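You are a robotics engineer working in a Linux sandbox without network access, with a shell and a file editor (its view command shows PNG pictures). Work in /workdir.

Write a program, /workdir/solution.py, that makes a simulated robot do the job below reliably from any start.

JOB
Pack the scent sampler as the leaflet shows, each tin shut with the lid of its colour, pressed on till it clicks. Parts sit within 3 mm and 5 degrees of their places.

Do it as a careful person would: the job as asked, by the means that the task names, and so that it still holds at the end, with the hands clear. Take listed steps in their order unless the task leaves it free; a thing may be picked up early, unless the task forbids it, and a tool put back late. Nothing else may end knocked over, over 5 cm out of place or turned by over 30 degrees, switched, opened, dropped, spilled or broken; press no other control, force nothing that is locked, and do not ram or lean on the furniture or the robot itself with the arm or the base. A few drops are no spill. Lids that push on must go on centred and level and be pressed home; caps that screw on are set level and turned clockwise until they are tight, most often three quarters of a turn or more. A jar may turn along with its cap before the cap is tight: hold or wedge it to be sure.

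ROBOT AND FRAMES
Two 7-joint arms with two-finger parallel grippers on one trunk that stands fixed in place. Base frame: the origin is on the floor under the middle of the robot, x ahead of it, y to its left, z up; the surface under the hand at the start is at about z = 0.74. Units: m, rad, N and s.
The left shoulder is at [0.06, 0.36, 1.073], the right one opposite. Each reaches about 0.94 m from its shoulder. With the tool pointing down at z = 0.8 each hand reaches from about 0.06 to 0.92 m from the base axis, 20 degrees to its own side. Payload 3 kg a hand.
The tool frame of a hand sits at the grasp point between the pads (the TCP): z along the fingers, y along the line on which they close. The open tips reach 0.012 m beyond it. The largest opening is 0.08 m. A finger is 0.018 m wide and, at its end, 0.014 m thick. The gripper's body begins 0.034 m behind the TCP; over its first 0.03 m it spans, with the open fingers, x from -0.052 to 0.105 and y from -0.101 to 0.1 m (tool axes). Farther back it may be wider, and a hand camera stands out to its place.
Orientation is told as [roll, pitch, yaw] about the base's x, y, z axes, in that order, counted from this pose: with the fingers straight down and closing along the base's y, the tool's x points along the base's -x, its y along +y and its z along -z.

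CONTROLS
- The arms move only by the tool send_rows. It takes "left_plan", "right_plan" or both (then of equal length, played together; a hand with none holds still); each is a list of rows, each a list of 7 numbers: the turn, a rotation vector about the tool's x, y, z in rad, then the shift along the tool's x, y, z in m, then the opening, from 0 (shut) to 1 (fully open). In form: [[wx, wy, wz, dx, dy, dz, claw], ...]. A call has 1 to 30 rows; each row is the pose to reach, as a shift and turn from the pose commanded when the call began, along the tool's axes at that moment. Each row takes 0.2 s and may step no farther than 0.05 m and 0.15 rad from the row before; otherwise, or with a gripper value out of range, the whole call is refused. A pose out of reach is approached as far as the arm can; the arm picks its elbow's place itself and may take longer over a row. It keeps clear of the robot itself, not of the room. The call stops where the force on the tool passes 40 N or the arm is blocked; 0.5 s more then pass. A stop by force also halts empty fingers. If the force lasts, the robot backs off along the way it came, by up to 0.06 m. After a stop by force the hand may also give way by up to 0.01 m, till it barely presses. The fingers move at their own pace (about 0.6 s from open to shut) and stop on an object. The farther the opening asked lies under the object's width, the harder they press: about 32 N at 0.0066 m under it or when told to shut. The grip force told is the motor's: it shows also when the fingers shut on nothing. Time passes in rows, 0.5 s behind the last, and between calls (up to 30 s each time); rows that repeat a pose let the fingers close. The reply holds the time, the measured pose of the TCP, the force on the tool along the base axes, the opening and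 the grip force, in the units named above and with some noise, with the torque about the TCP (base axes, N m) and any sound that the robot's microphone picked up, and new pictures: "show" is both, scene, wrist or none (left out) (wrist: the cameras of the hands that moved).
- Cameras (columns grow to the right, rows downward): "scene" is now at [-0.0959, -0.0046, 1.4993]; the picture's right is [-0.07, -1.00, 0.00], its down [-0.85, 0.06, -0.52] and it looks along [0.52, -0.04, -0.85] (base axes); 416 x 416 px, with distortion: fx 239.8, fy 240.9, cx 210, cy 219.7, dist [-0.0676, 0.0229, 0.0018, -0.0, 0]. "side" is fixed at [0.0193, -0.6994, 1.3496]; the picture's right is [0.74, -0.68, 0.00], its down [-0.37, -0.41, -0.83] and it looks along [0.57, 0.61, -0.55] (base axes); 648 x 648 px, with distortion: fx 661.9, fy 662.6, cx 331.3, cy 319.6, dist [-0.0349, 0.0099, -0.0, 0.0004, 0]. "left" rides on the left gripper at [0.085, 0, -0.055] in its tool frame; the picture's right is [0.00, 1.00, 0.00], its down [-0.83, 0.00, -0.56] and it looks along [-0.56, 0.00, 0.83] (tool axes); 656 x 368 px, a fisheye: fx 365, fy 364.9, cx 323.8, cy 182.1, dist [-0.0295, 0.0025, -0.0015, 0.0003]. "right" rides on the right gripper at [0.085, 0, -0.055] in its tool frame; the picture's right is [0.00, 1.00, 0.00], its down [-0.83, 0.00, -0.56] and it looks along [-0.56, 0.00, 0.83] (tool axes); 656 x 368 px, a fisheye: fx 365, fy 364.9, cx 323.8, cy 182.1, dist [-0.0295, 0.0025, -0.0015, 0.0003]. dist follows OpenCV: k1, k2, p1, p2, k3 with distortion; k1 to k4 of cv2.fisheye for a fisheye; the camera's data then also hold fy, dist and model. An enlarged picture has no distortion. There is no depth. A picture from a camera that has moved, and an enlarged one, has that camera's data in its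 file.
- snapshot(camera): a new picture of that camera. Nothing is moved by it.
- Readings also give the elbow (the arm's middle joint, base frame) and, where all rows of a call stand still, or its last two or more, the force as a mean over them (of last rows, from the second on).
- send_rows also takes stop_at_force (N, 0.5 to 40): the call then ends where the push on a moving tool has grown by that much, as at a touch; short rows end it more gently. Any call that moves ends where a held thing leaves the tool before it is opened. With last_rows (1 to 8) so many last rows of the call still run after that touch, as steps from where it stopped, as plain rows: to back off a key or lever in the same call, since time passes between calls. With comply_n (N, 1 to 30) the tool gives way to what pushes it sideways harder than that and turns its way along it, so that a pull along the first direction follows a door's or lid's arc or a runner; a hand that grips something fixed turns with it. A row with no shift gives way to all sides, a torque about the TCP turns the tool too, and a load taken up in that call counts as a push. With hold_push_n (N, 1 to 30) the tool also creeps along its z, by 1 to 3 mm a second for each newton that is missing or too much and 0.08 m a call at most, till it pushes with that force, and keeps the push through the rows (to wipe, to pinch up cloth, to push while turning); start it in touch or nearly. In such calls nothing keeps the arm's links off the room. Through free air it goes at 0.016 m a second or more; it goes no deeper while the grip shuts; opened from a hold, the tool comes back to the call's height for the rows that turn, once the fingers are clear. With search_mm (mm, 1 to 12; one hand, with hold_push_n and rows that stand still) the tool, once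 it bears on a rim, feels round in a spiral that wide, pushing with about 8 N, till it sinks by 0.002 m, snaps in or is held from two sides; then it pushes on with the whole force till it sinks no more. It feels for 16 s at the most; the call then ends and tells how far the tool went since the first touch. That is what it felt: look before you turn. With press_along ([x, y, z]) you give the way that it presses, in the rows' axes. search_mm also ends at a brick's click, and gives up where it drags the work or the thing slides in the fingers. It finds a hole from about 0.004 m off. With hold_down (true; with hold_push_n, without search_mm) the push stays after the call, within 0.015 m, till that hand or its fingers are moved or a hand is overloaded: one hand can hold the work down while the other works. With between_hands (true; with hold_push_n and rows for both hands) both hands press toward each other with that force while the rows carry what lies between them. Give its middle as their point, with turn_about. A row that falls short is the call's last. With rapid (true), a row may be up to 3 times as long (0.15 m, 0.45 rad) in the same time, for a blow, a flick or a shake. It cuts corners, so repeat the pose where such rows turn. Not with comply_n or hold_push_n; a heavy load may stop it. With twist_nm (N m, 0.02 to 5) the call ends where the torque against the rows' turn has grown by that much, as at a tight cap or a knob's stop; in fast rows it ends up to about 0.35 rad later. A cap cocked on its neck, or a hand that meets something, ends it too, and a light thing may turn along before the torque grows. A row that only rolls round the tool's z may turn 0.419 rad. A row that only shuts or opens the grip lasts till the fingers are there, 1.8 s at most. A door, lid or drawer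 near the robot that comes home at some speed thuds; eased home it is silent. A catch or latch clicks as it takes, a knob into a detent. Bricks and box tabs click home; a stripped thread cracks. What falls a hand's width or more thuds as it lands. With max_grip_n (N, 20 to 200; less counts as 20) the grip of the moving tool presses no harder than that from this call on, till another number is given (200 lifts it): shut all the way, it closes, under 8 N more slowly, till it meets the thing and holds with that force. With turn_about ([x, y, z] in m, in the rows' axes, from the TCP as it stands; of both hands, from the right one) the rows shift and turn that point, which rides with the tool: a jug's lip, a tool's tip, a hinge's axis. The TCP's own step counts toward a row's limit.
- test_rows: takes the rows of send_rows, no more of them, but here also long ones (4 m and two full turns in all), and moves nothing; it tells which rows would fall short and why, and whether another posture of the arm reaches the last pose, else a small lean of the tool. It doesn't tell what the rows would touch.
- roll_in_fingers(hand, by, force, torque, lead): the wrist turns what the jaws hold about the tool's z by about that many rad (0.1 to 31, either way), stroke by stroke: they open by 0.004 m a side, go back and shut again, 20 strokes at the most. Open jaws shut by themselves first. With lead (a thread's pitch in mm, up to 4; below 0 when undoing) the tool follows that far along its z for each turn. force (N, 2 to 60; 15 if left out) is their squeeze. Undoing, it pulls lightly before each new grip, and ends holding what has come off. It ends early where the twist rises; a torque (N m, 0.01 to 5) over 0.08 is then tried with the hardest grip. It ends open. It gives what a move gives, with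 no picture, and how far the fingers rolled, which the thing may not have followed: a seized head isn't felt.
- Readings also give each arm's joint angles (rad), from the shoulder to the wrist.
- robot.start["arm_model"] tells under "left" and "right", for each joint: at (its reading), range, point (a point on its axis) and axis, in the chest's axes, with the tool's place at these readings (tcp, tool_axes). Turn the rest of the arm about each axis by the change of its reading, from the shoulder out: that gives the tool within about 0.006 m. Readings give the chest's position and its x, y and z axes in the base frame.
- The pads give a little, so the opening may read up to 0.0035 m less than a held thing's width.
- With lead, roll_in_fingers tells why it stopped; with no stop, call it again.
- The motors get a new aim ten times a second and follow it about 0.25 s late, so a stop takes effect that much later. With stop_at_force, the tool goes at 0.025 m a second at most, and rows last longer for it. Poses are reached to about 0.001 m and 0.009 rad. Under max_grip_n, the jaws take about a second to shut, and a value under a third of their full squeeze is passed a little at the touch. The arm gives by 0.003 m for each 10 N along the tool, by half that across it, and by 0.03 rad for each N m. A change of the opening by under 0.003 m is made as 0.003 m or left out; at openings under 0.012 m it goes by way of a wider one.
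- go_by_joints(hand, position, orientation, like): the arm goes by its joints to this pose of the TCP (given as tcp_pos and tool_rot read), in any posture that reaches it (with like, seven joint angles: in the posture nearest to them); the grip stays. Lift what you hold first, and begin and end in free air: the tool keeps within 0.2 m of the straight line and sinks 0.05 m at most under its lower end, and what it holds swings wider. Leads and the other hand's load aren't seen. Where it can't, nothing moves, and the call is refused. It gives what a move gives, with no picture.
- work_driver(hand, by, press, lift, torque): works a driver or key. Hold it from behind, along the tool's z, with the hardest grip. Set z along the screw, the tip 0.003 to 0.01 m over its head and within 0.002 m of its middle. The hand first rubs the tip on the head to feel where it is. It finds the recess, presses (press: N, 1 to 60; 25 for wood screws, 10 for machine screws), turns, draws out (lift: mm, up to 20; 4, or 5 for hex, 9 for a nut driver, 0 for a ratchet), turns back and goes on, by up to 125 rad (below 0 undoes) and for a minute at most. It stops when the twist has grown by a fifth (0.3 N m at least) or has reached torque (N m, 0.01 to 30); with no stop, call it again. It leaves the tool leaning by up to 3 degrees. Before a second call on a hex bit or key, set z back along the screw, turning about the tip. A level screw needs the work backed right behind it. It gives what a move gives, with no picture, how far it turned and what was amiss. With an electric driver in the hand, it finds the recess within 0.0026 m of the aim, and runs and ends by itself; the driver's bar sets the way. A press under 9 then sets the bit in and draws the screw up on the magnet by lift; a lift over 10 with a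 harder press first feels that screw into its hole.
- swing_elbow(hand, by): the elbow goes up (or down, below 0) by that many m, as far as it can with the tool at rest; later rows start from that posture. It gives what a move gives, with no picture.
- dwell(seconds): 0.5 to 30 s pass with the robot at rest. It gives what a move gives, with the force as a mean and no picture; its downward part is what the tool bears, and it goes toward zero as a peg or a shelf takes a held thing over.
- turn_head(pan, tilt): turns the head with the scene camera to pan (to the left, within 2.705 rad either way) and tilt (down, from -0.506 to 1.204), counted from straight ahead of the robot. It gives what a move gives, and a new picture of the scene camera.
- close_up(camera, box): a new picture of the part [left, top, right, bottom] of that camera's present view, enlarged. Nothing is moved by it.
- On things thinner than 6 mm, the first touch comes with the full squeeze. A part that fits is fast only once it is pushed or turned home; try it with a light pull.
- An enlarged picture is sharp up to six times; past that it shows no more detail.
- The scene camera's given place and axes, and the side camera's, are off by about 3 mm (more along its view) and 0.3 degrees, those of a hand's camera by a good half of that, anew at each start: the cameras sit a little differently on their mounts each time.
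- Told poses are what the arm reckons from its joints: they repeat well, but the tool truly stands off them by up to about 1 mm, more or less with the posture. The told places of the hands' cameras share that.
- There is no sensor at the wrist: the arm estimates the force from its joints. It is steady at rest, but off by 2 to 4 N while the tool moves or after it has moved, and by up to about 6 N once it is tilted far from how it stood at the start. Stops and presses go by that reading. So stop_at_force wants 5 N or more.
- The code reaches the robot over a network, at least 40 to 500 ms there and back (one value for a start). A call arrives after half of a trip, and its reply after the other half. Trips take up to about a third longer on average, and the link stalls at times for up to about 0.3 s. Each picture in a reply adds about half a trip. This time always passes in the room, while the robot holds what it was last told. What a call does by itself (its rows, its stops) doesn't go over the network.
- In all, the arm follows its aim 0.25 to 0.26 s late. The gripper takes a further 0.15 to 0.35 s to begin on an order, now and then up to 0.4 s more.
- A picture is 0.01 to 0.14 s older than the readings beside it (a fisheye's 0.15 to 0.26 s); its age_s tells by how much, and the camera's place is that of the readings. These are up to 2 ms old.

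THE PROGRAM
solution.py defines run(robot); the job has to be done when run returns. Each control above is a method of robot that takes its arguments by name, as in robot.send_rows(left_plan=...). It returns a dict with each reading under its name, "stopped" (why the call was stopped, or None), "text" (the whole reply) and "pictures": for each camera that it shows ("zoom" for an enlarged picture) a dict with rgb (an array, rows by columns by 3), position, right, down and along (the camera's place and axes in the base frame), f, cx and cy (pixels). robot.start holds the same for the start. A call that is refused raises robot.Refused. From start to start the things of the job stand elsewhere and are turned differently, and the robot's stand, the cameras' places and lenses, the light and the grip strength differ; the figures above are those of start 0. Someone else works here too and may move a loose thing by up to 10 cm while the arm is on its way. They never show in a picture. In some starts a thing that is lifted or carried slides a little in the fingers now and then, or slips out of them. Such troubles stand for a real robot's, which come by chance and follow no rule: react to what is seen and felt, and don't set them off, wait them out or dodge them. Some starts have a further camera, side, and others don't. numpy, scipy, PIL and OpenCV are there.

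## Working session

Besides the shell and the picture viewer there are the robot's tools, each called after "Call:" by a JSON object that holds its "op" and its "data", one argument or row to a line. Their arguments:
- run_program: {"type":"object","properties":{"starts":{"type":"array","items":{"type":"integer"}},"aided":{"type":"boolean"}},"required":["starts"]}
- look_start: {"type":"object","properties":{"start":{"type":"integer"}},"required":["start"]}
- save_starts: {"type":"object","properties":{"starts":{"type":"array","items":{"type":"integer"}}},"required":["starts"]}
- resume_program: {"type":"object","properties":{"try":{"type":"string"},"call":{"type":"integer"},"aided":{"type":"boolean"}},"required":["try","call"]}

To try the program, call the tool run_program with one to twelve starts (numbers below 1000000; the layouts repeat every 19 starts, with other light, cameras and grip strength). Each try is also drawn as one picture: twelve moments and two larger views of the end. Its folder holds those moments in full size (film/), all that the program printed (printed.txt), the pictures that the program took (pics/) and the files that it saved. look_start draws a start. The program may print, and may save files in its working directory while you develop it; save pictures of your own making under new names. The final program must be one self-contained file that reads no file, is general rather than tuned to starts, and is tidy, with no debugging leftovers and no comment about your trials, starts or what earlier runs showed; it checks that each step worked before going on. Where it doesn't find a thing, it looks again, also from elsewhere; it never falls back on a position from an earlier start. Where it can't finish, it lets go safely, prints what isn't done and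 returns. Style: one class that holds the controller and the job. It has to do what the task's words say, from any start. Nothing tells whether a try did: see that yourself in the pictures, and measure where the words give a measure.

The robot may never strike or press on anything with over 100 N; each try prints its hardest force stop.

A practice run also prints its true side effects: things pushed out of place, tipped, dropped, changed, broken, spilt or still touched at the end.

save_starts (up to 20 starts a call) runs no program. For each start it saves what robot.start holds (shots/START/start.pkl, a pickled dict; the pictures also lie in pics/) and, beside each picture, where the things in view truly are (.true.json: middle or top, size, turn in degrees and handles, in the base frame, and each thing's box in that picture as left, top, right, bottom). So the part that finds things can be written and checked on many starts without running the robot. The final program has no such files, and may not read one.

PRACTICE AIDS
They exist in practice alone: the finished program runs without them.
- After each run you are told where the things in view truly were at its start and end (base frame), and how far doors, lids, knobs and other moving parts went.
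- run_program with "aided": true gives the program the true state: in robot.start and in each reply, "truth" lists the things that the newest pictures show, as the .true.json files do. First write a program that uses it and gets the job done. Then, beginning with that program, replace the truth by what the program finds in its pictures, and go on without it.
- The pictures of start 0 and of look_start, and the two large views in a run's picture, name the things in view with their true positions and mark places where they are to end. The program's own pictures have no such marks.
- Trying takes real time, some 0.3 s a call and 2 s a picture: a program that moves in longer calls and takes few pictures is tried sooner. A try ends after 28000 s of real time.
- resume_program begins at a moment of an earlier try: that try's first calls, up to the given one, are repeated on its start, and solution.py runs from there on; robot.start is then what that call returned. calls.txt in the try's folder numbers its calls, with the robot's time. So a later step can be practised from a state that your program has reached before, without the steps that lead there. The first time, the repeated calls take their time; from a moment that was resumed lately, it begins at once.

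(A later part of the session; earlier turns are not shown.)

View /workdir/v/a.png

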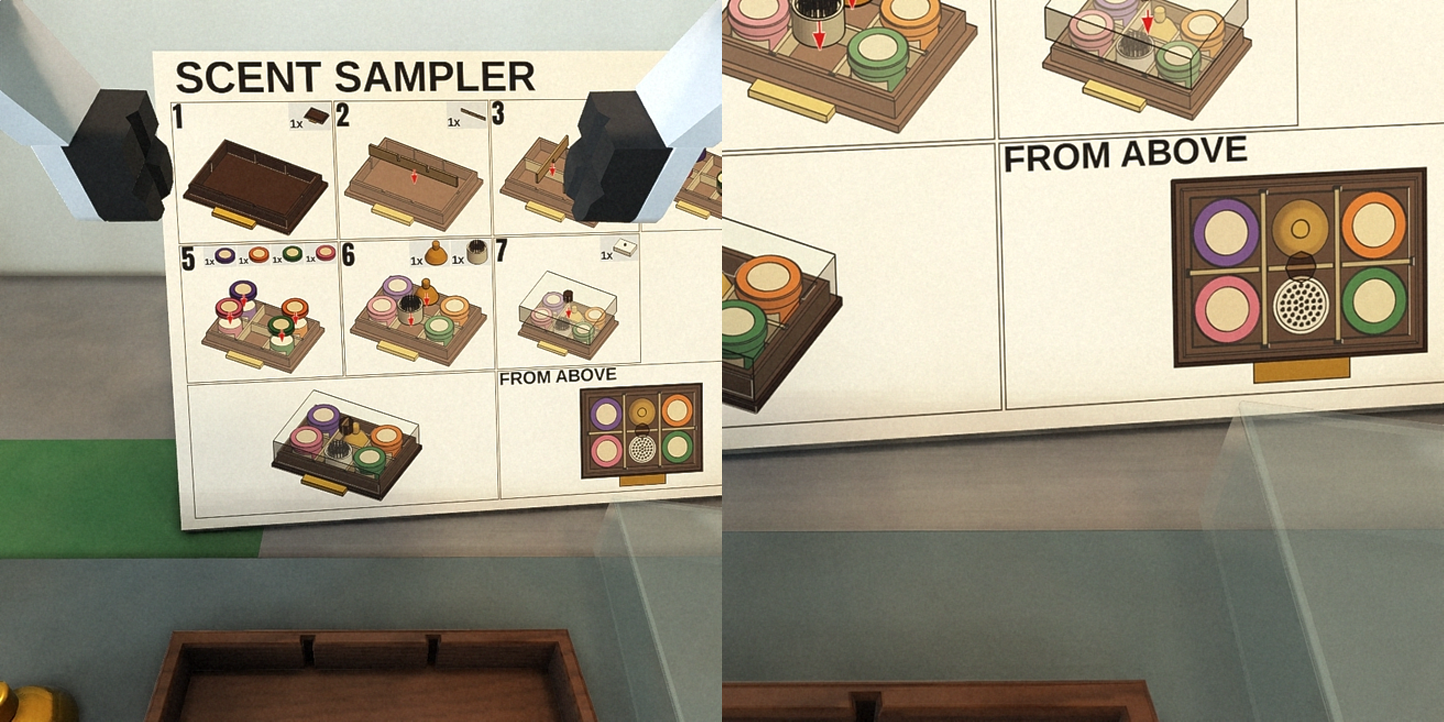

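```bash
cd /workdir && wc -l src/*.py && cat src/p1_head.py
```

```text
    16 src/collect.py
    24 src/drop.py
    11 src/head.py
    74 src/log.py
   472 src/p1_head.py
   282 src/p2_see.py
   168 src/p3_move.py
    94 src/p4_find.py
   282 src/p5_plan.py
   727 src/p6_job.py
  2150 total
"""Packs the scent sampler: dividers, tins, lids, match pot, snuffer bell and cover.

Things are found by fitting their outlines to the hand cameras' pictures. Each one is then
moved with a grasp that is checked for reach and clearance, and is looked at again over its
place and after it is let go. Poses are 4 x 4 matrices in the base frame; a thing's own frame
has its origin in the middle of its underside, z up and its front (plate, label) toward -y.
"""
from contextlib import suppress
from itertools import islice
from types import SimpleNamespace as Record

import cv2
import numpy as np
from scipy.spatial import ConvexHull
from scipy.spatial.transform import Rotation

HANDS = ("left", "right")
OTHER = {"left": "right", "right": "left"}
UP = np.array([0.0, 0.0, 1.0])
TOOL_DOWN = np.diag([-1.0, 1.0, -1.0, 1.0])
MM = 0.001

# The leaflet's plan in the order of its steps: what each part goes on, and its x, y, z (mm) and
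# turn (degrees) there.
CELLS = {"purple": (-58, 29), "orange": (58, 29), "green": (58, -29), "pink": (-58, -29)}
PLAN = {
    "long divider": ("case", 0, 0, 8, 0),
    "first short divider": ("case", -29, 0, 8, 90),
    "second short divider": ("case", 29, 0, 8, 90),
    **{colour + " tin": ("case", x, y, 8, 0) for colour, (x, y) in CELLS.items()},
    **{colour + " lid": (colour + " tin", 0, 0, 29.2, 0) for colour in CELLS},
    "match pot": ("case", 0, -29, 8, 0),
    "snuffer bell": ("case", 0, 29, 8, 0),
    "cover": ("case", 0, 0, 8, 0),
}

TABLE_TOP = 0.74
BOARD_TOP = TABLE_TOP + 12 * MM
WIDEST_GAP = 0.08
USUAL_POSTURE = np.array([0.3, 0.3, 0.0, 2.0, 0.0, 0.8, -0.8])
LEAST_ELBOW_BEND = 0.75
LEAST_SPARE = 8 * MM
PRESS_SLANT = 0.3
GAMMA = 2.2
LABEL_HALF_ANGLE = 48
WALL_HEIGHT = 21 * MM
SIDE_STEPS = ((0, 0), (0, 1), (0, -1), (1.6, 0), (-1.6, 0), (1.6, 1), (-1.6, -1), (1.6, -1), (-1.6, 1))
SWING_HEIGHT = 1.0
MEETING_POINT = (0.47, 0.0, SWING_HEIGHT)
STAND_OFF = 0.09
PAD_OUTLINE = ((8.75, 3, 9.9), (8.75, 9.67, 9.9), (8.75, 9.67, -4.37), (-10.84, 9.67, -4.37),
               (-10.84, 3, -4.37))
WORKING_AREA = ((0.62, -0.08), (0.32, 0.6))
LEAFLET_AREA = ((0.85, -0.1), (0.25, 0.35))

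# Rounds of views over the table: the camera's x, distance to the side, z, and the x it faces.
SURVEY_VIEWS = (((0.48, 0.17, 1.17, 0.56), (0.52, 0.27, 1.16, 0.76)),
                ((0.42, 0.3, 1.08, 0.52), (0.6, 0.15, 1.12, 0.72)),
                ((0.4, 0.14, 1.05, 0.62), (0.64, 0.36, 1.14, 0.7)))
LEANS = (0, -12, 12, -24, 24)
UNDERHAND_LEANS = (180, 168, -168)
STEEP_LEANS = (-45, 45)
SIDE_LEANS = (-70, 70, -90, 90, -112, 112, -135, 135)

# How each paint may look: (hue, hue tolerance, least and most saturation, least value).
PAINTS = {
    "purple": [(275, 25, 0.30, 1.0, 0.05)],
    "orange": [(26, 11, 0.62, 1.0, 0.36)],
    "green": [(122, 28, 0.35, 1.0, 0.05)],
    "pink": [(348, 15, 0.33, 0.8, 0.25)],
    "cream": [(40, 180, 0.0, 0.46, 0.52)],
    "white": [(40, 180, 0.0, 0.42, 0.36)],
    "plain": [(40, 180, 0.0, 0.36, 0.02)],
    "red": [(6, 13, 0.48, 1.0, 0.10)],
    "brass": [(43, 14, 0.50, 1.0, 0.12)],
    "walnut": [(18, 8, 0.40, 0.85, 0.05)],
    "birch": [(39, 10, 0.28, 0.70, 0.25), (50, 20, 0.0, 0.5, 0.96)],
}


class Trouble(Exception):
    """A step did not go as planned."""


class Shortfall(Trouble):
    """An arm did not get as far as it was sent."""


class Packer:
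    """The controller and the job."""

    def __init__(self, robot):
        self.robot, self.readings = robot, robot.start
        self.random, self.clicks, self.setbacks = np.random.default_rng(0), 0, 0
        self.shapes, self.hand = self.make_shapes(), self.hand_shape()
        self.poses, self.packed, self.lost, self.labelled = {}, set(), set(), set()
        self.handled, self.mirages = set(), []
        self.working, self.astir, self.twisted, self.board_outline = None, set(), set(), None
        self.holder = self.held = self.grasp = self.width = self.source = None
        self.shoulders = {hand: np.add(robot.start["arm_model"][hand]["point"][0],
                                       robot.start["chest position"]) for hand in HANDS}
        self.parks = {hand: self.frame((0.38, side * 0.55, 1.06)) @ TOOL_DOWN
                      for hand, side in zip(HANDS, (1, -1))}
        self.camera_errors = {hand: np.eye(4) for hand in HANDS}
        self.aims = {hand: self.tool(hand) for hand in HANDS}
        self.claws = {hand: 1.0 for hand in HANDS}
        self.lenses = {hand: self.develop(robot.start["pictures"][hand]) for hand in HANDS}
        camera = self.frame(self.lenses["left"].position)
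        camera[:3, :3] = Rotation.from_matrix(self.lenses["left"].axes).as_matrix()
        self.mount = np.linalg.inv(self.tool("left")) @ camera

    # ------------------------------------------------------------------ geometry

    @staticmethod
    def frame(position=(0, 0, 0), turn=(0, 0, 0)):
        """Pose(s) from positions and rotation vectors."""
        position, turn = np.asarray(position, float), np.asarray(turn, float)
        count = np.broadcast_shapes(position.shape[:-1], turn.shape[:-1])
        pose = np.zeros(count + (4, 4))
        pose[..., :3, :3] = Rotation.from_rotvec(turn.reshape(-1, 3)).as_matrix().reshape(
            turn.shape[:-1] + (3, 3))
        pose[..., :3, 3] = position
        pose[..., 3, 3] = 1.0
        return pose

    @staticmethod
    def apply(pose, points):
        return points @ np.swapaxes(pose[..., :3, :3], -1, -2) + pose[..., None, :3, 3]

    @staticmethod
    def shifted(pose, by):
        pose = pose.copy()
        pose[..., :3, 3] += by
        return pose

    @staticmethod
    def unit(vector):
        vector = np.asarray(vector, float)
        return vector / (np.linalg.norm(vector, axis=-1, keepdims=True) + 1e-12)

    @staticmethod
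    def wrap(angle, period=2 * np.pi):
        return (angle + period / 2) % period - period / 2

    @staticmethod
    def yaw(pose):
        return np.arctan2(pose[..., 1, 0], pose[..., 0, 0])

    @staticmethod
    def tilt(pose):
        return np.arccos(np.clip(pose[..., 2, 2], -1, 1))

    @staticmethod
    def turn_between(first, second):
        """Rotation vector, in base axes, that takes the first pose to the second."""
        return Rotation.from_matrix(second[:3, :3] @ first[:3, :3].T).as_rotvec()

    def nudged(self, pose, shift, turn, pivot):
        """Pose(s) turned about the own point `pivot` and shifted, both in base axes."""
        centre = self.apply(pose, pivot[None])[..., 0, :]
        return self.frame(centre + shift, turn) @ self.shifted(pose, -centre)

    # ------------------------------------------------------------------ shapes

    @staticmethod
    def convex(corners):
        """A convex solid: its face planes, corners and bounding sphere. Corners in mm."""
        corners = np.asarray(corners, float) * MM
        planes = np.unique(ConvexHull(corners).equations.round(6), axis=0)
        centre = (corners.min(0) + corners.max(0)) / 2
        return Record(planes=planes, corners=corners, centre=centre,
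                      radius=np.linalg.norm(corners - centre, axis=1).max())

    def block(self, xs, ys, zs):
        return self.convex([(x, y, z) for x in xs for y in ys for z in zs])

    def drum(self, *rings, sides=24):
        """The convex solid round the z axis through rings of (radius, height)."""
        angles = np.arange(sides) * 2 * np.pi / sides
        return self.convex([(r * np.cos(a), r * np.sin(a), z) for r, z in rings for a in angles])

    def line(self, start, end, face, other, always=False, spacing=7.0):
        """Edge samples, each a row of point, tangent, both faces' normals and `always`.

        An edge shows where it is an outline; with `always`, wherever either face shows.
        """
        start, end = np.asarray(start, float), np.asarray(end, float)
        count = max(1, round(np.linalg.norm(end - start) / spacing))
        along = self.unit(end - start)
        return [np.r_[(start + (end - start) * (k + 0.5) / count) * MM, along, face, other, always]
                for k in range(count)]

    def loop(self, outline, z, face, always=False, spacing=7.0, inward=False):
        """Samples of a level polygon, counter-clockwise, between a level face and its walls."""
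        rows = []
        for start, end in zip(outline, list(outline[1:]) + [outline[0]]):
            wall = self.unit([end[1] - start[1], start[0] - end[0], 0]) * (-1 if inward else 1)
            rows += self.line((*start, z), (*end, z), face, wall, always, spacing)
        return rows

    def prism(self, outline, low, high, always=False, spacing=7.0):
        """Samples of all the edges of an upright prism."""
        rows = self.loop(outline, high, UP, always, spacing)
        rows += self.loop(outline, low, -UP, always, spacing)
        walls = [self.unit([b[1] - a[1], a[0] - b[0], 0])
                 for a, b in zip(outline, list(outline[1:]) + [outline[0]])]
        for k, corner in enumerate(outline):
            rows += self.line((*corner, low), (*corner, high), walls[k - 1], walls[k], False,
                              spacing)
        return rows

    def ring(self, radius, z, face, other, always=False, count=36):
        """Samples of a circle round the z axis; normals are given as (outward, upward)."""
        rows = []
        for angle in np.arange(count) * 2 * np.pi / count:
            out = np.array([np.cos(angle), np.sin(angle), 0])
            rows.append(np.r_[(out * radius + UP * z) * MM, np.cross(UP, out),
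                              self.unit(out * face[0] + UP * face[1]),
                              self.unit(out * other[0] + UP * other[1]), always])
        return rows

    def flank(self, low, high, levels, count=30):
        """Samples of the side of a cone between two rings of (radius, height)."""
        rows, half = [], np.pi / count
        for angle in np.arange(count) * 2 * half:
            out = np.array([[np.cos(a), np.sin(a), 0] for a in (angle, angle - half, angle + half)])
            faces = self.unit(out[1:] * (high[1] - low[1]) + UP * (low[0] - high[0]))
            start, end = out[0] * low[0] + UP * low[1], out[0] * high[0] + UP * high[1]
            rows += self.line(start, end, *faces, spacing=np.linalg.norm(end - start) / levels)
        return rows

    def band(self, radius, z, normal, paint, count=8):
        """Paint samples round the z axis, each as (point, normal, paint)."""
        outs = [np.array([np.cos(a), np.sin(a), 0])
                for a in (np.arange(count) + 0.5) * 2 * np.pi / count]
        return [(out * radius + UP * z, out * normal[0] + UP * normal[1], paint) for out in outs]

    def shape(self, edges, paints, solids, **more):
        edges = np.array(edges, np.float32)
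        corners = np.vstack([solid.corners for solid in solids])
        centre = (corners.min(0) + corners.max(0)) / 2
        fields = dict(
            points=edges[:, :3], tangents=edges[:, 3:6], faces=edges[:, 6:9],
            others=edges[:, 9:12], always=edges[:, 12] > 0,
            spots=np.array([paint[0] for paint in paints], np.float32) * np.float32(MM),
            spot_faces=self.unit([paint[1] for paint in paints]).astype(np.float32),
            paints=np.array([list(PAINTS).index(paint[2]) for paint in paints]),
            solids=solids, opaque=solids, corners=corners, centre=centre, pivot=centre,
            radius=np.linalg.norm(corners - centre, axis=1).max(), height=corners[:, 2].max(),
            period=0.0, grid=5 * MM, lying=np.pi / 2, floor=BOARD_TOP, sure=0.5,
            looking=70 * MM, hover=28 * MM, proud=4 * MM, slides=False, good=0.76, play=2 * MM,
            swings=np.minimum(0.25, 5 * MM / np.hypot(*np.ptp(corners, axis=0)[[[1, 0, 0], [2, 2, 1]]] / 2))
            * [1, 1, 1 if more.get("period") else 1e-5],
            spins=np.arange(24) * np.pi / 12, skin=self.skin(solids, 8 * MM))
        return Record(**{**fields, **more})

    @staticmethod
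    def oblong(x, y):
        return [(-x, -y), (x, -y), (x, y), (-x, y)]

    def case_shape(self):
        edges = self.loop(self.oblong(85.1, 56.2), 30, UP, True, inward=True)
        slots = [(89.4, 0, 1, 0), (-89.4, 0, -1, 0)]
        slots += [(x, 60.4 * side, 0, side) for x in (-29, 29) for side in (-1, 1)]
        edges = [row for row in edges
                 if all(np.hypot(row[0] / MM - x, row[1] / MM - y) > 6 for x, y, _, _ in slots)]
        for x, y, out_x, out_y in slots:
            out, side = np.array([out_x, out_y, 0.0]), np.array([-out_y, out_x, 0.0])
            back = np.array([x, y, 30.0])
            edges += self.line(back - 2 * side, back + 2 * side, UP, -out, True, 2)
            if out_y:
                for wall in (-side, side):
                    foot = back - 4.2 * out + 2.7 * wall
                    edges += self.line(foot - 20 * UP, foot - 5 * UP, -out, -out, True, 3.5)
        corners = np.array([self.oblong(90.9, 61.8), self.oblong(93.05, 63.9)])
        for k, wall in enumerate(([0, -1, 0], [1, 0, 0], [0, 1, 0], [-1, 0, 0])):
            bevel = self.unit(UP + wall)
            for ends, z, face in zip(corners[:, [k, (k + 1) % 4]], (30, 27.8), (UP, wall)):
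                edges += self.line((*ends[0], z), (*ends[1], z), face, bevel)
        edges += [row for row in self.prism(self.oblong(99.9, 70.9), 0.8, 7.3)
                  if row[1] > -70 * MM or abs(row[0]) > 40 * MM]
        edges += self.prism([(x, y - 78.9) for x, y in self.oblong(37.8, 8)], 0.4, 7.6, spacing=6)
        paints = [((x, y, 30), UP, "walnut") for x in (-70, -10, 10, 70) for y in (-60, 60)]
        paints += [((x, y, 30), UP, "walnut") for x in (-89, 89) for y in (-30, 30)]
        paints += [((x, -81, 8), UP, "brass") for x in (-34, -20, -6, 6, 20, 34)]
        solids = [self.block((-100, 100), (-71, 71), (0, 8)),
                  self.block((-38, 38), (-87, -71), (0, 8))]
        for side in (-1, 1):
            solids.append(self.convex([(x, side * y, z) for x in (-91, 91)
                                       for y, z in ((56, 8), (64, 8), (64, 28), (62, 30), (56, 30))]))
            solids.append(self.convex([(side * x, y, z) for y in (-62, 62)
                                       for x, z in ((85, 8), (93, 8), (93, 28), (91, 30), (85, 30))]))
        return self.shape(edges, paints, solids, period=2 * np.pi, grid=8 * MM, good=1.0)

    def divider_shape(self, half, notches):
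        """A slat with notches at the given x; they open upward if there are two."""
        def comb(y, deep):
            return [(x + dx, z) for x in notches
                    for dx, z in ((-2.4, y), (-2.4, deep), (2.4, deep), (2.4, y))]
        if len(notches) == 2:
            outline = [(-half, 0), (half, 0), (half, 22)] + comb(22, 11)[::-1] + [(-half, 22)]
        else:
            outline = [(-half, 0)] + comb(0, 11) + [(half, 0), (half, 22), (-half, 22)]
        rows = [row for row in self.prism(outline, -2, 2, True, 5) if abs(row[3]) > 0.5]
        rows += [row for row in self.prism(outline, -2, 2, True, 1.8) if abs(row[4]) > 0.5]
        edges = np.array(rows + [row for row in self.prism(outline, -1, 1, True, 0.4)
                                 if abs(row[5]) > 0.5])
        for start in (0, 3, 6, 9):
            edges[:, start:start + 3] = edges[:, [start, start + 2, start + 1]] * [1, -1, 1]
        xs = np.linspace(8 - half, half - 8, 6)
        paints = [((x, 2 * side, z), (0, side, 0), "birch") for x in xs for side in (-1, 1)
                  for z in (10, 18)]
        paints += [((x, 0, z), (0, 0, z - 1), "birch") for x in xs for z in (0, 22)]
        bites = {-15: 0, 15: 1.5, -45: 1, 45: 2.5} if len(notches) == 2 else {16: 0, -16: 1, -38: 2}
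        holds = [hold for x, penalty in bites.items()
                 for hold in self.holds((x, 0, 14.5), 4, LEANS, penalty=penalty)]
        holds += [hold for x in np.arange(10 - half, half - 9, 16)
                  if min(abs(x - notch) for notch in notches) > 10
                  for hold in self.holds((x, 0, 7.5), 4, UNDERHAND_LEANS, rise=-4)]
        holds += [Record(width=22 * MM, penalty=0.0, graze=4 * MM,
                         grasp=self.frame((x * MM, 0, 11 * MM), (roll, 0, 0))
                         @ TOOL_DOWN @ self.frame((0, 0, -9 * MM)))
                  for x in np.arange(10 - half, half - 9, 16) for roll in (-np.pi / 2, np.pi / 2)
                  if min(abs(x - notch) for notch in notches) > 10]
        return self.shape(edges, paints, [self.block((-half, half), (-2, 2), (0, 22))],
                          holds=holds, spins=np.array([0, np.pi]),
                          notches=np.array(notches) * MM, period=np.pi, slides=True, sure=0.58, good=0.64, play=3 * MM,
                          floor=BOARD_TOP + 6 * MM, looking=45 * MM, proud=3 * MM)

    def tin_shape(self, colour):
        edges = self.ring(23.9, 35.2, (0, 1), (1, 0)) + self.ring(23.2, 35.5, (0, 1), (-1, 0))
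        edges += self.ring(24, 0.8, (0, -1), (1, 0)) + self.flank((24.1, 2), (24.1, 34), 4)
        edges += self.ring(23.1, 29.6, (-1, 0), (-1, 0), True)
        paints = self.band(24, 30, (1, 0), colour, 12) + self.band(24, 5, (1, 0), colour)
        paints += self.band(7, 36, (0, 1), "cream", 4) + self.band(14, 0, (0, -1), colour, 6)
        holds = self.holds((0, 0, 30), 48, LEANS) + self.holds((0, 0, 19), 48, STEEP_LEANS, 4)
        holds += self.holds((0, 0, 9), 48, SIDE_LEANS, 4) + self.holds((0, 0, 6), 48, UNDERHAND_LEANS)
        return self.shape(edges, paints, [self.drum((24, 0), (24, 35.9))], holds=holds,
                          opaque=[self.drum((24, 0), (24, 29.6))])

    def lid_shape(self, colour):
        edges = self.ring(26.5, 9.6, (0, 1), (1, 0)) + self.ring(26.6, 0, (0, -1), (1, 0))
        edges += self.ring(17, 10.6, (0, 1), (0, 1), True, 28)
        edges += self.flank((26.6, 1), (26.6, 9), 1)
        paints = self.band(21.5, 10.4, (0, 1), colour, 10) + self.band(9, 10.4, (0, 1), "cream", 6)
        paints += self.band(26.5, 5, (1, 0), colour, 6) + self.band(12, 0, (0, -1), colour)
        holds = self.holds((0, 0, 7), 53, LEANS, rise=8)
        holds += self.holds((0, 0, 3.4), 53, UNDERHAND_LEANS, rise=-8)
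        return self.shape(edges, paints, [self.drum((26.5, 0), (26.5, 10.4))], holds=holds,
                          hover=22 * MM, proud=4.5 * MM)

    def pot_shape(self):
        edges = self.ring(22.5, 31.6, (0, 1), (1, 0)) + self.ring(22.45, 1, (0, -1), (1, 0))
        edges += self.ring(19.4, 31.6, (0, 1), (-1, 0)) + self.flank((22.5, 2), (22.5, 29), 4)
        paints = self.band(22.5, 22, (1, 0), "white", 10) + self.band(21, 31, (0, 1), "white", 6)
        paints += self.band(8, 40, (0, 1), "red", 8) + self.band(12, 0, (0, -1), "white", 6)
        solids = [self.drum((22.5, 0), (22.5, 31)), self.drum((17.5, 31), (17.5, 40))]
        holds = self.holds((0, 0, 28.5), 45, LEANS, rise=4)
        holds += self.holds((0, 0, 17), 45, STEEP_LEANS, 4) + self.holds((0, 0, 8), 45, SIDE_LEANS, 4)
        return self.shape(edges, paints, solids, holds=holds)

    def bell_shape(self):
        edges = self.ring(22.5, 0.2, (0, -1), (1, 0.42)) + self.flank((22.5, 0), (15.8, 16), 2)
        edges += self.ring(15.7, 15.6, (1, 0.42), (0.62, 0.8)) + self.flank((6.8, 29), (6.8, 38), 2)
        edges += self.ring(6.4, 39.4, (0, 1), (1, 0), count=18)
        paints = self.band(19, 8, (1, 0.42), "brass") + self.band(11, 20, (0.6, 0.8), "brass", 6)
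        paints += self.band(12, 0, (0, -1), "brass", 6) + [((0, 0, 40), UP, "brass")]
        solids = [self.drum((22.5, 0), (15.7, 16.2), (5, 25)),
                  self.drum((6.8, 25), (6.8, 38.5), (5.5, 40), sides=12)]
        holds = self.holds((0, 0, 33), 13, LEANS + STEEP_LEANS, 7)
        holds += self.holds((0, 0, 1), 44, SIDE_LEANS + UNDERHAND_LEANS, 4)
        return self.shape(edges, paints, solids, holds=holds, lying=1.96)

    def cover_shape(self):
        knob = [(12.1 * np.cos(a), 12.1 * np.sin(a)) for a in np.arange(8) * np.pi / 4]
        edges = self.prism(self.oblong(96.8, 67.8), 0, 46.2, spacing=8)
        edges += self.loop(self.oblong(96.8, 67.8), 46.2, UP, True, 9)
        edges += self.prism(knob, 49, 70.5, spacing=2.2)
        paints = self.band(7, 71, (0, 1), "walnut") + self.band(12, 62, (1, 0), "walnut")
        paints += self.band(42, 49, (0, 1), "plain", 12)
        solids = [self.block((-97, 97), (-68, 68), (0, 49)), self.drum((13, 49), (13, 71), sides=8)]
        return self.shape(edges, paints, solids, opaque=[self.drum((12.1, 49), (12.1, 70.5), sides=8)],
                          holds=self.holds((0, 0, 57.5), 24, LEANS, rise=8),
                          spins=np.arange(1, 16, 2) * np.pi / 8, period=np.pi, sure=0.4, good=0.9,
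                          play=3 * MM, pivot=60 * MM * UP)

    def stand_shape(self):
        solids = [self.block((-45, 45), (-55, 55), (0, 6))]
        solids += [self.block((-40, 40), (y - 7, y + 7), (6, 13)) for y in (-40, 0, 40)]
        return self.shape(self.prism(self.oblong(45, 55), 0, 6), [((0, 20, 6), UP, "walnut")], solids)

    def leaflet_shape(self):
        """A sheet that leans back on its foot; the frame lies under its lower edge."""
        lean = self.frame(turn=(1.107, 0, 0))
        edges = np.array(self.loop([(-210, 0), (210, 0), (210, 297), (-210, 297)], 0, UP, True, 14))
        edges[:, :12] = (edges[:, :12].reshape(-1, 3) @ lean[:3, :3].T).reshape(-1, 12)
        sheet = [(x, y, 0) for x in (-204, -20, 204) for y in (15, 60, 120, 180)]
        paints = [(lean[:3, :3] @ spot, lean[:3, 2], "cream") for spot in sheet]
        solid = self.convex([(x, y, z) for x in (-210, 210)
                             for y, z in ((0, 0), (190, 0), (133, 265.6))])
        return self.shape(edges, paints, [solid], period=2 * np.pi, sheet=lean,
                          grid=12 * MM, floor=TABLE_TOP)

    def pads_shape(self, gap):
        """The outlines of the fingers' black pads in the tool frame, centred on the camera."""
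        edges, paints = [], []
        for side in (-1, 1):
            path = [(x, side * (gap / MM / 2 + y), z) for x, y, z in PAD_OUTLINE]
            for start, end in zip(path, path[1:]):
                start, end = np.array([[0.88, 0.12], [0.12, 0.88]]) @ [start, end]
                edges += self.line(start, end, (1, 0, 0), (1, 0, 0), True, 1.2)
            paints += [((9, side * (gap / MM / 2 + 10), z), (1, 0, 0), "white") for z in (-4, 2, 8)]
        return self.shape(edges, paints, [self.block((-9, 9), (-54, 54), (-7, 12))], opaque=[],
                          pivot=self.mount[:3, 3])

    def make_shapes(self):
        shapes = {
            "leaflet": self.leaflet_shape(),
            "case": self.case_shape(), "cover": self.cover_shape(), "stand": self.stand_shape(),
            "long divider": self.divider_shape(87.6, (-29, 29)),
            "first short divider": self.divider_shape(58.6, (0,)),
            "second short divider": self.divider_shape(58.6, (0,)),
            "match pot": self.pot_shape(), "snuffer bell": self.bell_shape()}
        for colour in CELLS:
            shapes[colour + " tin"] = self.tin_shape(colour)
            shapes[colour + " lid"] = self.lid_shape(colour)
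        return shapes

    def holds(self, bite, width, leans, depth=7.5, rise=0.0, penalty=0.0):
        """Ways to pinch a thing across its y at the point `bite`, `depth` mm beyond the TCP.

        With `rise`, leaning fingers bite higher, so that their corners reach no lower.
        """
        return [Record(width=width * MM, penalty=penalty, graze=0.0,
                       grasp=self.frame((bite + UP * rise * abs(np.sin(lean))) * MM, (0, lean, 0))
                       @ TOOL_DOWN @ self.frame((0, 0, -depth * MM))) for lean in np.radians(leans)]

    def hand_shape(self):
        """A finger at no opening and the rest of the hand, as solids and as surface points."""
        finger = [self.block((-9, 9), (0, 14), (-10, 12)),
                  self.convex([(x, y, z) for x in (-11, 11)
                               for y, z in ((4, -8), (16, -2), (28, -36), (4, -36))])]
        body = [self.block((-33, 33), (-101, 101), (-110, -34)),
                self.block((-52, 107), (-30, 30), (-110, -34)),
                self.drum((62, -300), (62, -110), sides=12)]
        return Record(finger=finger, body=body, finger_skin=self.skin(finger, 3 * MM),
                      body_skin=self.skin(body, 16 * MM))

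    @staticmethod
    def skin(solids, spacing):
        """Points about `spacing` apart on the surfaces of solids."""
        clouds = []
        for solid in solids:
            kept = [solid.corners]
            for a, b, c in solid.corners[ConvexHull(solid.corners).simplices]:
                count = int(max(np.linalg.norm([b - a, c - a, c - b], axis=1)) / spacing * 2) + 2
                u, v = np.meshgrid(*[np.linspace(0, 1, count)] * 2)
                kept.append((a + u[..., None] * (b - a) + v[..., None] * (c - a))[u + v <= 1.0001])
            points = np.vstack(kept)
            first = np.unique(np.rint(points / spacing), axis=0, return_index=True)[1]
            clouds += [solid.corners, points[first]]
        return np.vstack(clouds)

    def hand_solids(self, pose, gap):
        """Both fingers at an opening and the rest of the hand, as (pose, solids)."""
        return [(pose @ self.frame(turn=UP * angle) @ self.frame((0, gap / 2, 0)), self.hand.finger)
                for angle in (0, np.pi)] + [(pose, self.hand.body)]

    def hand_points(self, gap):
        """Points on both fingers at an opening, in the tool frame."""
        points = self.hand.finger_skin + [0, gap / 2, 0]
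        return np.vstack([points, points * [1, -1, 1]])
```

```bash
cd /workdir && cat src/p2_see.py
```

```text
    # ------------------------------------------------------------------ pictures

    @staticmethod
    def project(picture, points):
        """Pixel coordinates of points in the base frame."""
        local = (points - picture.position.astype(points.dtype)) @ picture.axes.astype(points.dtype)
        x, y, z = local[..., 0], local[..., 1], local[..., 2]
        if picture.dist is None:
            scale = 1 / np.maximum(z, 1e-4)
        else:
            radius = np.hypot(x, y) + 1e-9
            angle = np.arctan2(radius, z)
            square, k = np.minimum(angle * angle, 2.0), picture.dist
            scale = angle / radius * (
                1 + square * (k[0] + square * (k[1] + square * (k[2] + square * k[3]))))
        return np.stack([picture.cx + picture.f * x * scale, picture.cy + picture.fy * y * scale], -1)

    @staticmethod
    def tone(light):
        """Light on a scale on which an edge has the same step in the shade as in the sun."""
        return np.log(light ** (1 / GAMMA) + 20)

    def develop(self, raw, screens=()):
        """A reply's picture made ready for use. `screens` are (pose, solids) that hide things."""
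        rgb = raw["rgb"].astype(np.float32)
        fisheye = raw.get("model") == "fisheye"
        picture = Record(
            position=np.array(raw["position"], float), f=float(raw["f"]),
            axes=self.unit([raw["right"], raw["down"], raw["along"]]).T,
            fy=float(raw.get("fy", raw["f"])), cx=float(raw["cx"]), cy=float(raw["cy"]),
            dist=[float(k) for k in raw["dist"]] if fisheye else None, rgb=rgb,
            size=np.array(rgb.shape[1::-1]), screens=list(screens), fields={},
            light=cv2.GaussianBlur(rgb ** GAMMA, (0, 0), 0.8 if fisheye else 1.0))
        picture.tone = self.tone(picture.light)
        slope = np.hypot(cv2.Sobel(picture.tone, -1, 1, 0), cv2.Sobel(picture.tone, -1, 0, 1)) / 8
        picture.grain = max(0.008, 2.0 * float(np.median(np.linalg.norm(slope, axis=2))))
        hsv = cv2.cvtColor(cv2.GaussianBlur(rgb, (0, 0), 1.0) / 255, cv2.COLOR_RGB2HSV)
        hue, saturation, value = hsv[..., 0], hsv[..., 1], hsv[..., 2]
        picture.paints = np.stack([np.max([
            np.clip(1 + (spread - np.abs(self.wrap(hue - middle, 360))) / 4, 0, 1)
            * np.clip(1 + np.minimum(saturation - least, most - saturation) / 0.08, 0, 1)
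            * np.clip(value / dimmest * 4 - 3, 0, 1)
            for middle, spread, least, most, dimmest in looks], 0) for looks in PAINTS.values()])
        return picture

    @staticmethod
    def edge_field(picture, slack):
        """For 8 directions, how well each pixel lies on such an edge, give or take `slack` px."""
        if 0 not in picture.fields:
            across = cv2.Sobel(picture.tone, -1, 1, 0) / 8
            down = cv2.Sobel(picture.tone, -1, 0, 1) / 8
            total, layers = (across ** 2 + down ** 2).sum(2), []
            for angle in np.arange(8) * np.pi / 8:
                power = ((down * np.float32(np.cos(angle)) - across * np.float32(np.sin(angle)))
                         ** 2).sum(2)
                crest = cv2.dilate(power, np.ones((5, 5), np.uint8))
                layers.append(power / (power + (1.5 * picture.grain) ** 2)
                              * (power / (total + 1e-9)) ** 3 * np.sqrt(power / (crest + 1e-9)))
            picture.fields[0] = np.stack(layers).astype(np.float32)
        if slack not in picture.fields:
            layers = []
            for layer in picture.fields[0]:
                for step in range(slack):
                    kernel = cv2.getStructuringElement((cv2.MORPH_CROSS, cv2.MORPH_RECT)[step % 2],
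                                                       (3, 3))
                    layer = np.maximum(layer, cv2.dilate(layer, kernel) - 0.8 / (slack + 1))
                layers.append(layer)
            picture.fields[slack] = np.stack(layers)
        return picture.fields[slack]

    def hidden(self, eye, points, screens):
        """Which points cannot be seen from `eye` for the (pose, solids) in the way."""
        result = np.zeros(len(points), bool)
        for pose, solids in screens:
            inverse = np.linalg.inv(pose)
            origin = self.apply(inverse, eye[None])[0]
            rays = self.apply(inverse, points) - origin
            lengths = (rays ** 2).sum(1)
            for solid in solids:
                nearest = np.clip(rays @ (solid.centre - origin) / lengths, 0, 1)
                gaps = np.linalg.norm(origin + rays * nearest[:, None] - solid.centre, axis=1)
                near = np.flatnonzero((gaps < solid.radius) & ~result)
                if len(near):
                    outside = solid.planes[:, :3] @ origin + solid.planes[:, 3] + 0.4 * MM
                    rate = rays[near] @ solid.planes[:, :3].T
                    crossing = -outside / np.where(np.abs(rate) < 1e-9, 1e-9, rate)
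                    enter = np.where(rate <= -1e-9, crossing, 0).max(1)
                    leave = np.where(rate > -1e-9, crossing, 1).min(1)
                    result[near] = np.maximum(enter, 0) < np.minimum(leave, 1)
        return result

    def showing(self, shape, poses, picture):
        """Which edge samples and paint samples face the camera, for each of the poses."""
        eyes = np.einsum("nji,nj->ni", poses[:, :3, :3], picture.position - poses[:, :3, 3])
        eyes = eyes.astype(np.float32)
        first = eyes @ shape.faces.T > (shape.faces * shape.points).sum(1)
        second = eyes @ shape.others.T > (shape.others * shape.points).sum(1)
        spots = eyes @ shape.spot_faces.T - (shape.spot_faces * shape.spots).sum(1)
        return ((first != second) | (shape.always & first),
                spots > 0.25 * np.linalg.norm(eyes, axis=1, keepdims=True))

    def pixels(self, picture, points):
        """Nearest columns and rows of points, and whether they lie in the picture."""
        spots = np.rint(self.project(picture, points)).astype(np.int32)
        inside = ((spots >= 2) & (spots < picture.size - 2)).all(-1)
        spots[~inside] = 0
        return spots[..., 0], spots[..., 1], inside

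    def paint_match(self, shape, poses, picture):
        """How well the thing's paints show at each of the poses, from 0 to 1."""
        columns, rows, inside = self.pixels(picture, self.apply(poses.astype(np.float32),
                                                                shape.spots))
        shown = self.showing(shape, poses, picture)[1] & inside
        values = picture.paints[shape.paints, rows, columns] * shown
        shares = [(values[:, group].sum(1) + 0.3) / (shown[:, group].sum(1) + 0.6)
                  for group in (shape.paints == paint for paint in set(shape.paints))]
        return np.sqrt(np.min(shares, 0) * values.sum(1) / (shown.sum(1) + 0.5))

    def edge_match(self, shape, poses, picture, slack, thinning=1):
        """For each of the poses, the shares of the thing's edges that show and that are in view."""
        shown = self.showing(shape, poses, picture)[0][:, ::thinning]
        which, sample = np.nonzero(shown)
        single = poses.astype(np.float32)
        points = self.apply(single, shape.points[::thinning])[which, sample]
        tangents = (shape.tangents[::thinning] @ np.swapaxes(single[:, :3, :3], 1, 2))[which, sample]
        way = self.project(picture, points + tangents * np.float32(MM)) - self.project(picture, points)
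        direction = np.rint(np.arctan2(way[:, 1], way[:, 0]) * 8 / np.pi).astype(int) % 8
        columns, rows, inside = self.pixels(picture, points)
        values = self.edge_field(picture, slack)[direction, rows, columns] * inside
        return np.array([np.bincount(which, part, len(poses)) for part in (values, inside)]) / (
            shown.sum(1) + 2)

    def search(self, shape, poses, pictures, freedom, keep=4, taken=lambda pose: False):
        """Climbs from the likeliest of many poses to a few that fit the pictures best.

        `freedom` is how far (three shifts, three turns) the poses lie from their neighbours.
        Poses that are `taken` by something else are passed over.
        """
        def rate(batch, scale, samples=150):
            total, views = 0, 0.5
            for picture in pictures:
                reach = np.linalg.norm(batch[:, :3, 3].mean(0) - picture.position)
                slack = 2 ** int(np.clip(np.log2(scale * 4 * MM * picture.f / reach) + 0.4, 0, 4))
                edges, in_view = self.edge_match(shape, batch, picture, slack,
                                                 max(1, len(shape.points) // samples) | 1)
                total += edges * (0.3 + self.paint_match(shape, batch, picture))
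                views += in_view
            return total / views

        def best(batch, scale, count, apart):
            scores = np.concatenate([rate(batch[k:k + 1500], scale)
                                     for k in range(0, len(batch), 1500)])
            marks = self.apply(batch, shape.centre + shape.radius * np.array(
                [[0, 0, 0], [0, 0, 1], [1, 0, 0]][:3 if shape.period > 4 else 2]))
            if shape.period:
                along = batch[:, :3, 0]
                marks = np.concatenate([marks, shape.radius * along[:, :, None] * along[:, None] / 2], 1)
            chosen = []
            while len(chosen) < count and scores.max() > 0:
                top = int(np.argmax(scores))
                scores[np.abs(marks - marks[top]).max((1, 2)) < apart] = 0
                if not taken(batch[top]):
                    chosen.append(top)
            return batch[chosen]

        if len(poses) > 3000:
            rough = np.concatenate([rate(poses[k:k + 3000], 1.0, 36) for k in range(0, len(poses), 3000)])
            poses = poses[np.argsort(-rough)[:3000]]
        if not len(poses):
            return poses
        for scale, count, apart in ((1.0, 8 * keep, 0.006), (0.7, 4 * keep, 0.008),
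                                    (0.5, 2 * keep, 0.01), (0.3, keep, 0.012)):
            poses = best(poses, scale, count, apart)
            if not len(poses):
                return poses
            steps = self.random.normal(size=(len(poses), 16 * np.count_nonzero(freedom), 6))
            steps *= np.asarray(freedom) * scale * 0.7
            steps[:, 0] = 0
            poses = self.nudged(poses[:, None], steps[..., :3], steps[..., 3:], shape.pivot)
            poses = poses.reshape(-1, 4, 4)
        return best(poses, 0.25, keep, 0.012)

    def visible_edges(self, shape, pose, picture, screens):
        """Indices of the edge samples that the picture should show."""
        chosen = np.flatnonzero(self.showing(shape, pose[None], picture)[0][0])
        points = self.apply(pose, shape.points[chosen].astype(float))
        end_on = (self.unit(points - picture.position) * (shape.tangents[chosen] @ pose[:3, :3].T)).sum(1)
        useful = self.pixels(picture, points)[2] & (np.abs(end_on) < 0.96)
        chosen, points = chosen[useful], points[useful]
        screens = [(pose, shape.opaque)] + picture.screens + list(screens)
        return chosen[~self.hidden(picture.position, points, screens)]

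    @staticmethod
    def crests(profiles):
        """Marks the local maxima in each row."""
        inner = profiles[:, 1:-1]
        return np.pad((inner >= profiles[:, :-2]) & (inner > profiles[:, 2:]), ((0, 0), (1, 1)))

    def edge_offsets(self, shape, pose, picture, chosen, window):
        """Looks across each chosen edge sample for the edge, within about `window` metres.

        Edges are picked by contrast and placed by the light, which blur does not shift.
        Returns the rates of the samples' crosswise motion with the pose, their offsets
        (both in metres at the sample) and how clearly each edge was seen.
        """
        points = self.apply(pose, shape.points[chosen].astype(float))
        spots = self.project(picture, points)
        rates = np.stack([self.project(picture, points + 1e-4 * axis) - spots
                          for axis in np.eye(3)], -1) / 1e-4
        along = np.einsum("nij,nj->ni", rates, shape.tangents[chosen] @ pose[:3, :3].T)
        scale = picture.f / np.linalg.norm(points - picture.position, axis=1)
        along = self.unit(along)
        across = along[:, ::-1] * [-1, 1]
        spread = np.maximum(window * scale, 0.9)[:, None]
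        steps = np.arange(-np.ceil(2.5 * spread.max()) - 1, np.ceil(2.5 * spread.max()) + 1.1, 0.5)
        lanes = np.linspace(-1, 1, 5) * np.clip(1.2 * MM * scale, 1.5, 8)[:, None]
        grid = (spots[:, None, None] + across[:, None, None] * steps[:, None]
                + (along[:, None] * lanes[..., None])[:, :, None]).astype(np.float32)
        grid = grid.reshape(-1, len(steps), 2)
        light = cv2.remap(picture.light, grid[..., 0], grid[..., 1], cv2.INTER_LINEAR,
                          borderMode=cv2.BORDER_REPLICATE).reshape(len(points), 5, -1, 3).mean(1)
        slope, contrast = (np.linalg.norm(values[:, 3:] - values[:, :-3], axis=2) / 1.5
                           for values in (light, self.tone(light)))
        steps, rows = steps[:-3] + 0.75, np.arange(len(points))
        strength = contrast ** 2 / (contrast ** 2 + picture.grain ** 2)
        merit = self.crests(contrast) * strength * contrast ** 0.5 * np.exp(-0.5 * (steps / spread) ** 2)
        peak = merit.argmax(1)
        clarity = strength[rows, peak] * (merit.max(1) > 0)
        exact = self.crests(slope) * slope * (np.abs(steps - steps[peak, None]) < 1.6)
        values = np.where(exact.any(1, keepdims=True), slope, contrast)
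        peak = np.clip(np.where(exact.any(1), exact.argmax(1), peak), 1, len(steps) - 2)
        before, top, after = values[rows, peak - 1], values[rows, peak], values[rows, peak + 1]
        offset = steps[peak] + np.clip(0.25 * (after - before) / (2 * top - before - after + 1e-9),
                                       -0.25, 0.25)
        clarity *= np.exp(-0.5 * (offset / spread[:, 0] / 1.3) ** 2)
        pull = np.einsum("ni,nij->nj", across, rates) / scale[:, None]
        lever = points - self.apply(pose, shape.pivot[None])
        return np.hstack([pull, np.cross(lever, pull)]), offset / scale, clarity

    def fit(self, shape, pose, pictures, doubt, screens=(), window=2 * MM, axes=np.eye(3)):
        """Fits a pose to the edges in the pictures.

        `doubt` is how far the given pose may be off, in three shifts and three turns along
        `axes`. The result holds the pose, the share of the edges and of the paints that
        were seen where they belong, and how many edge samples were in view.
        """
        weights = np.kron(np.eye(2), axes.T) / np.asarray(doubt, float)[:, None]
        prior, moved, clarity = weights.T @ weights, np.zeros(6), np.zeros(0)
        for turn, size in enumerate(np.r_[np.geomspace(window, 0.45 * MM, 6), 0.45 * MM]):
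            if turn % 2 == 0:
                views = [(p, self.visible_edges(shape, pose, p, screens)) for p in pictures]
                views = [view for view in views if len(view[1])]
            if not views:
                return Record(pose=pose, edges=0.0, paint=0.0, count=0, score=0.0)
            rates, offsets, clarity = map(np.concatenate, zip(
                *[self.edge_offsets(shape, pose, p, chosen, size) for p, chosen in views]))
            step = np.zeros(6)
            for _ in range(3):
                miss = (offsets - rates @ step) / max(0.7 * size, 0.3 * MM)
                trust = clarity / (1 + miss ** 2) / (0.35 * MM) ** 2 * min(1, 40 / len(miss))
                step = np.linalg.solve((rates.T * trust) @ rates + prior,
                                       (rates.T * trust) @ offsets - prior @ moved)
            moved += step
            pose = self.nudged(pose, step[:3], step[3:], shape.pivot)
        paint = np.average([self.paint_seen(shape, pose, picture, screens) for picture, _ in views],
                           weights=[len(chosen) for _, chosen in views])
        edges = clarity.sum() / (len(clarity) + 3)
        return Record(pose=pose, edges=edges, paint=paint, count=len(clarity),
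                      score=edges * min(1.0, 0.15 + 1.4 * paint))

    def paint_seen(self, shape, pose, picture, screens):
        """The share of the thing's unhidden paint samples that show their paint."""
        points = self.apply(pose, shape.spots.astype(float))
        columns, rows, shown = self.pixels(picture, points)
        shown &= self.showing(shape, pose[None], picture)[1][0]
        shown &= ~self.hidden(picture.position, points,
                              [(pose, shape.opaque), *picture.screens, *screens])
        values = picture.paints[shape.paints, rows, columns]
        shares = [(values[group].sum() + 0.4) / (group.sum() + 0.6)
                  for group in (shown & (shape.paints == paint) for paint in set(shape.paints))]
        return float(np.sqrt(min(shares) * (values[shown].sum() + 0.4) / (shown.sum() + 0.6)))
```

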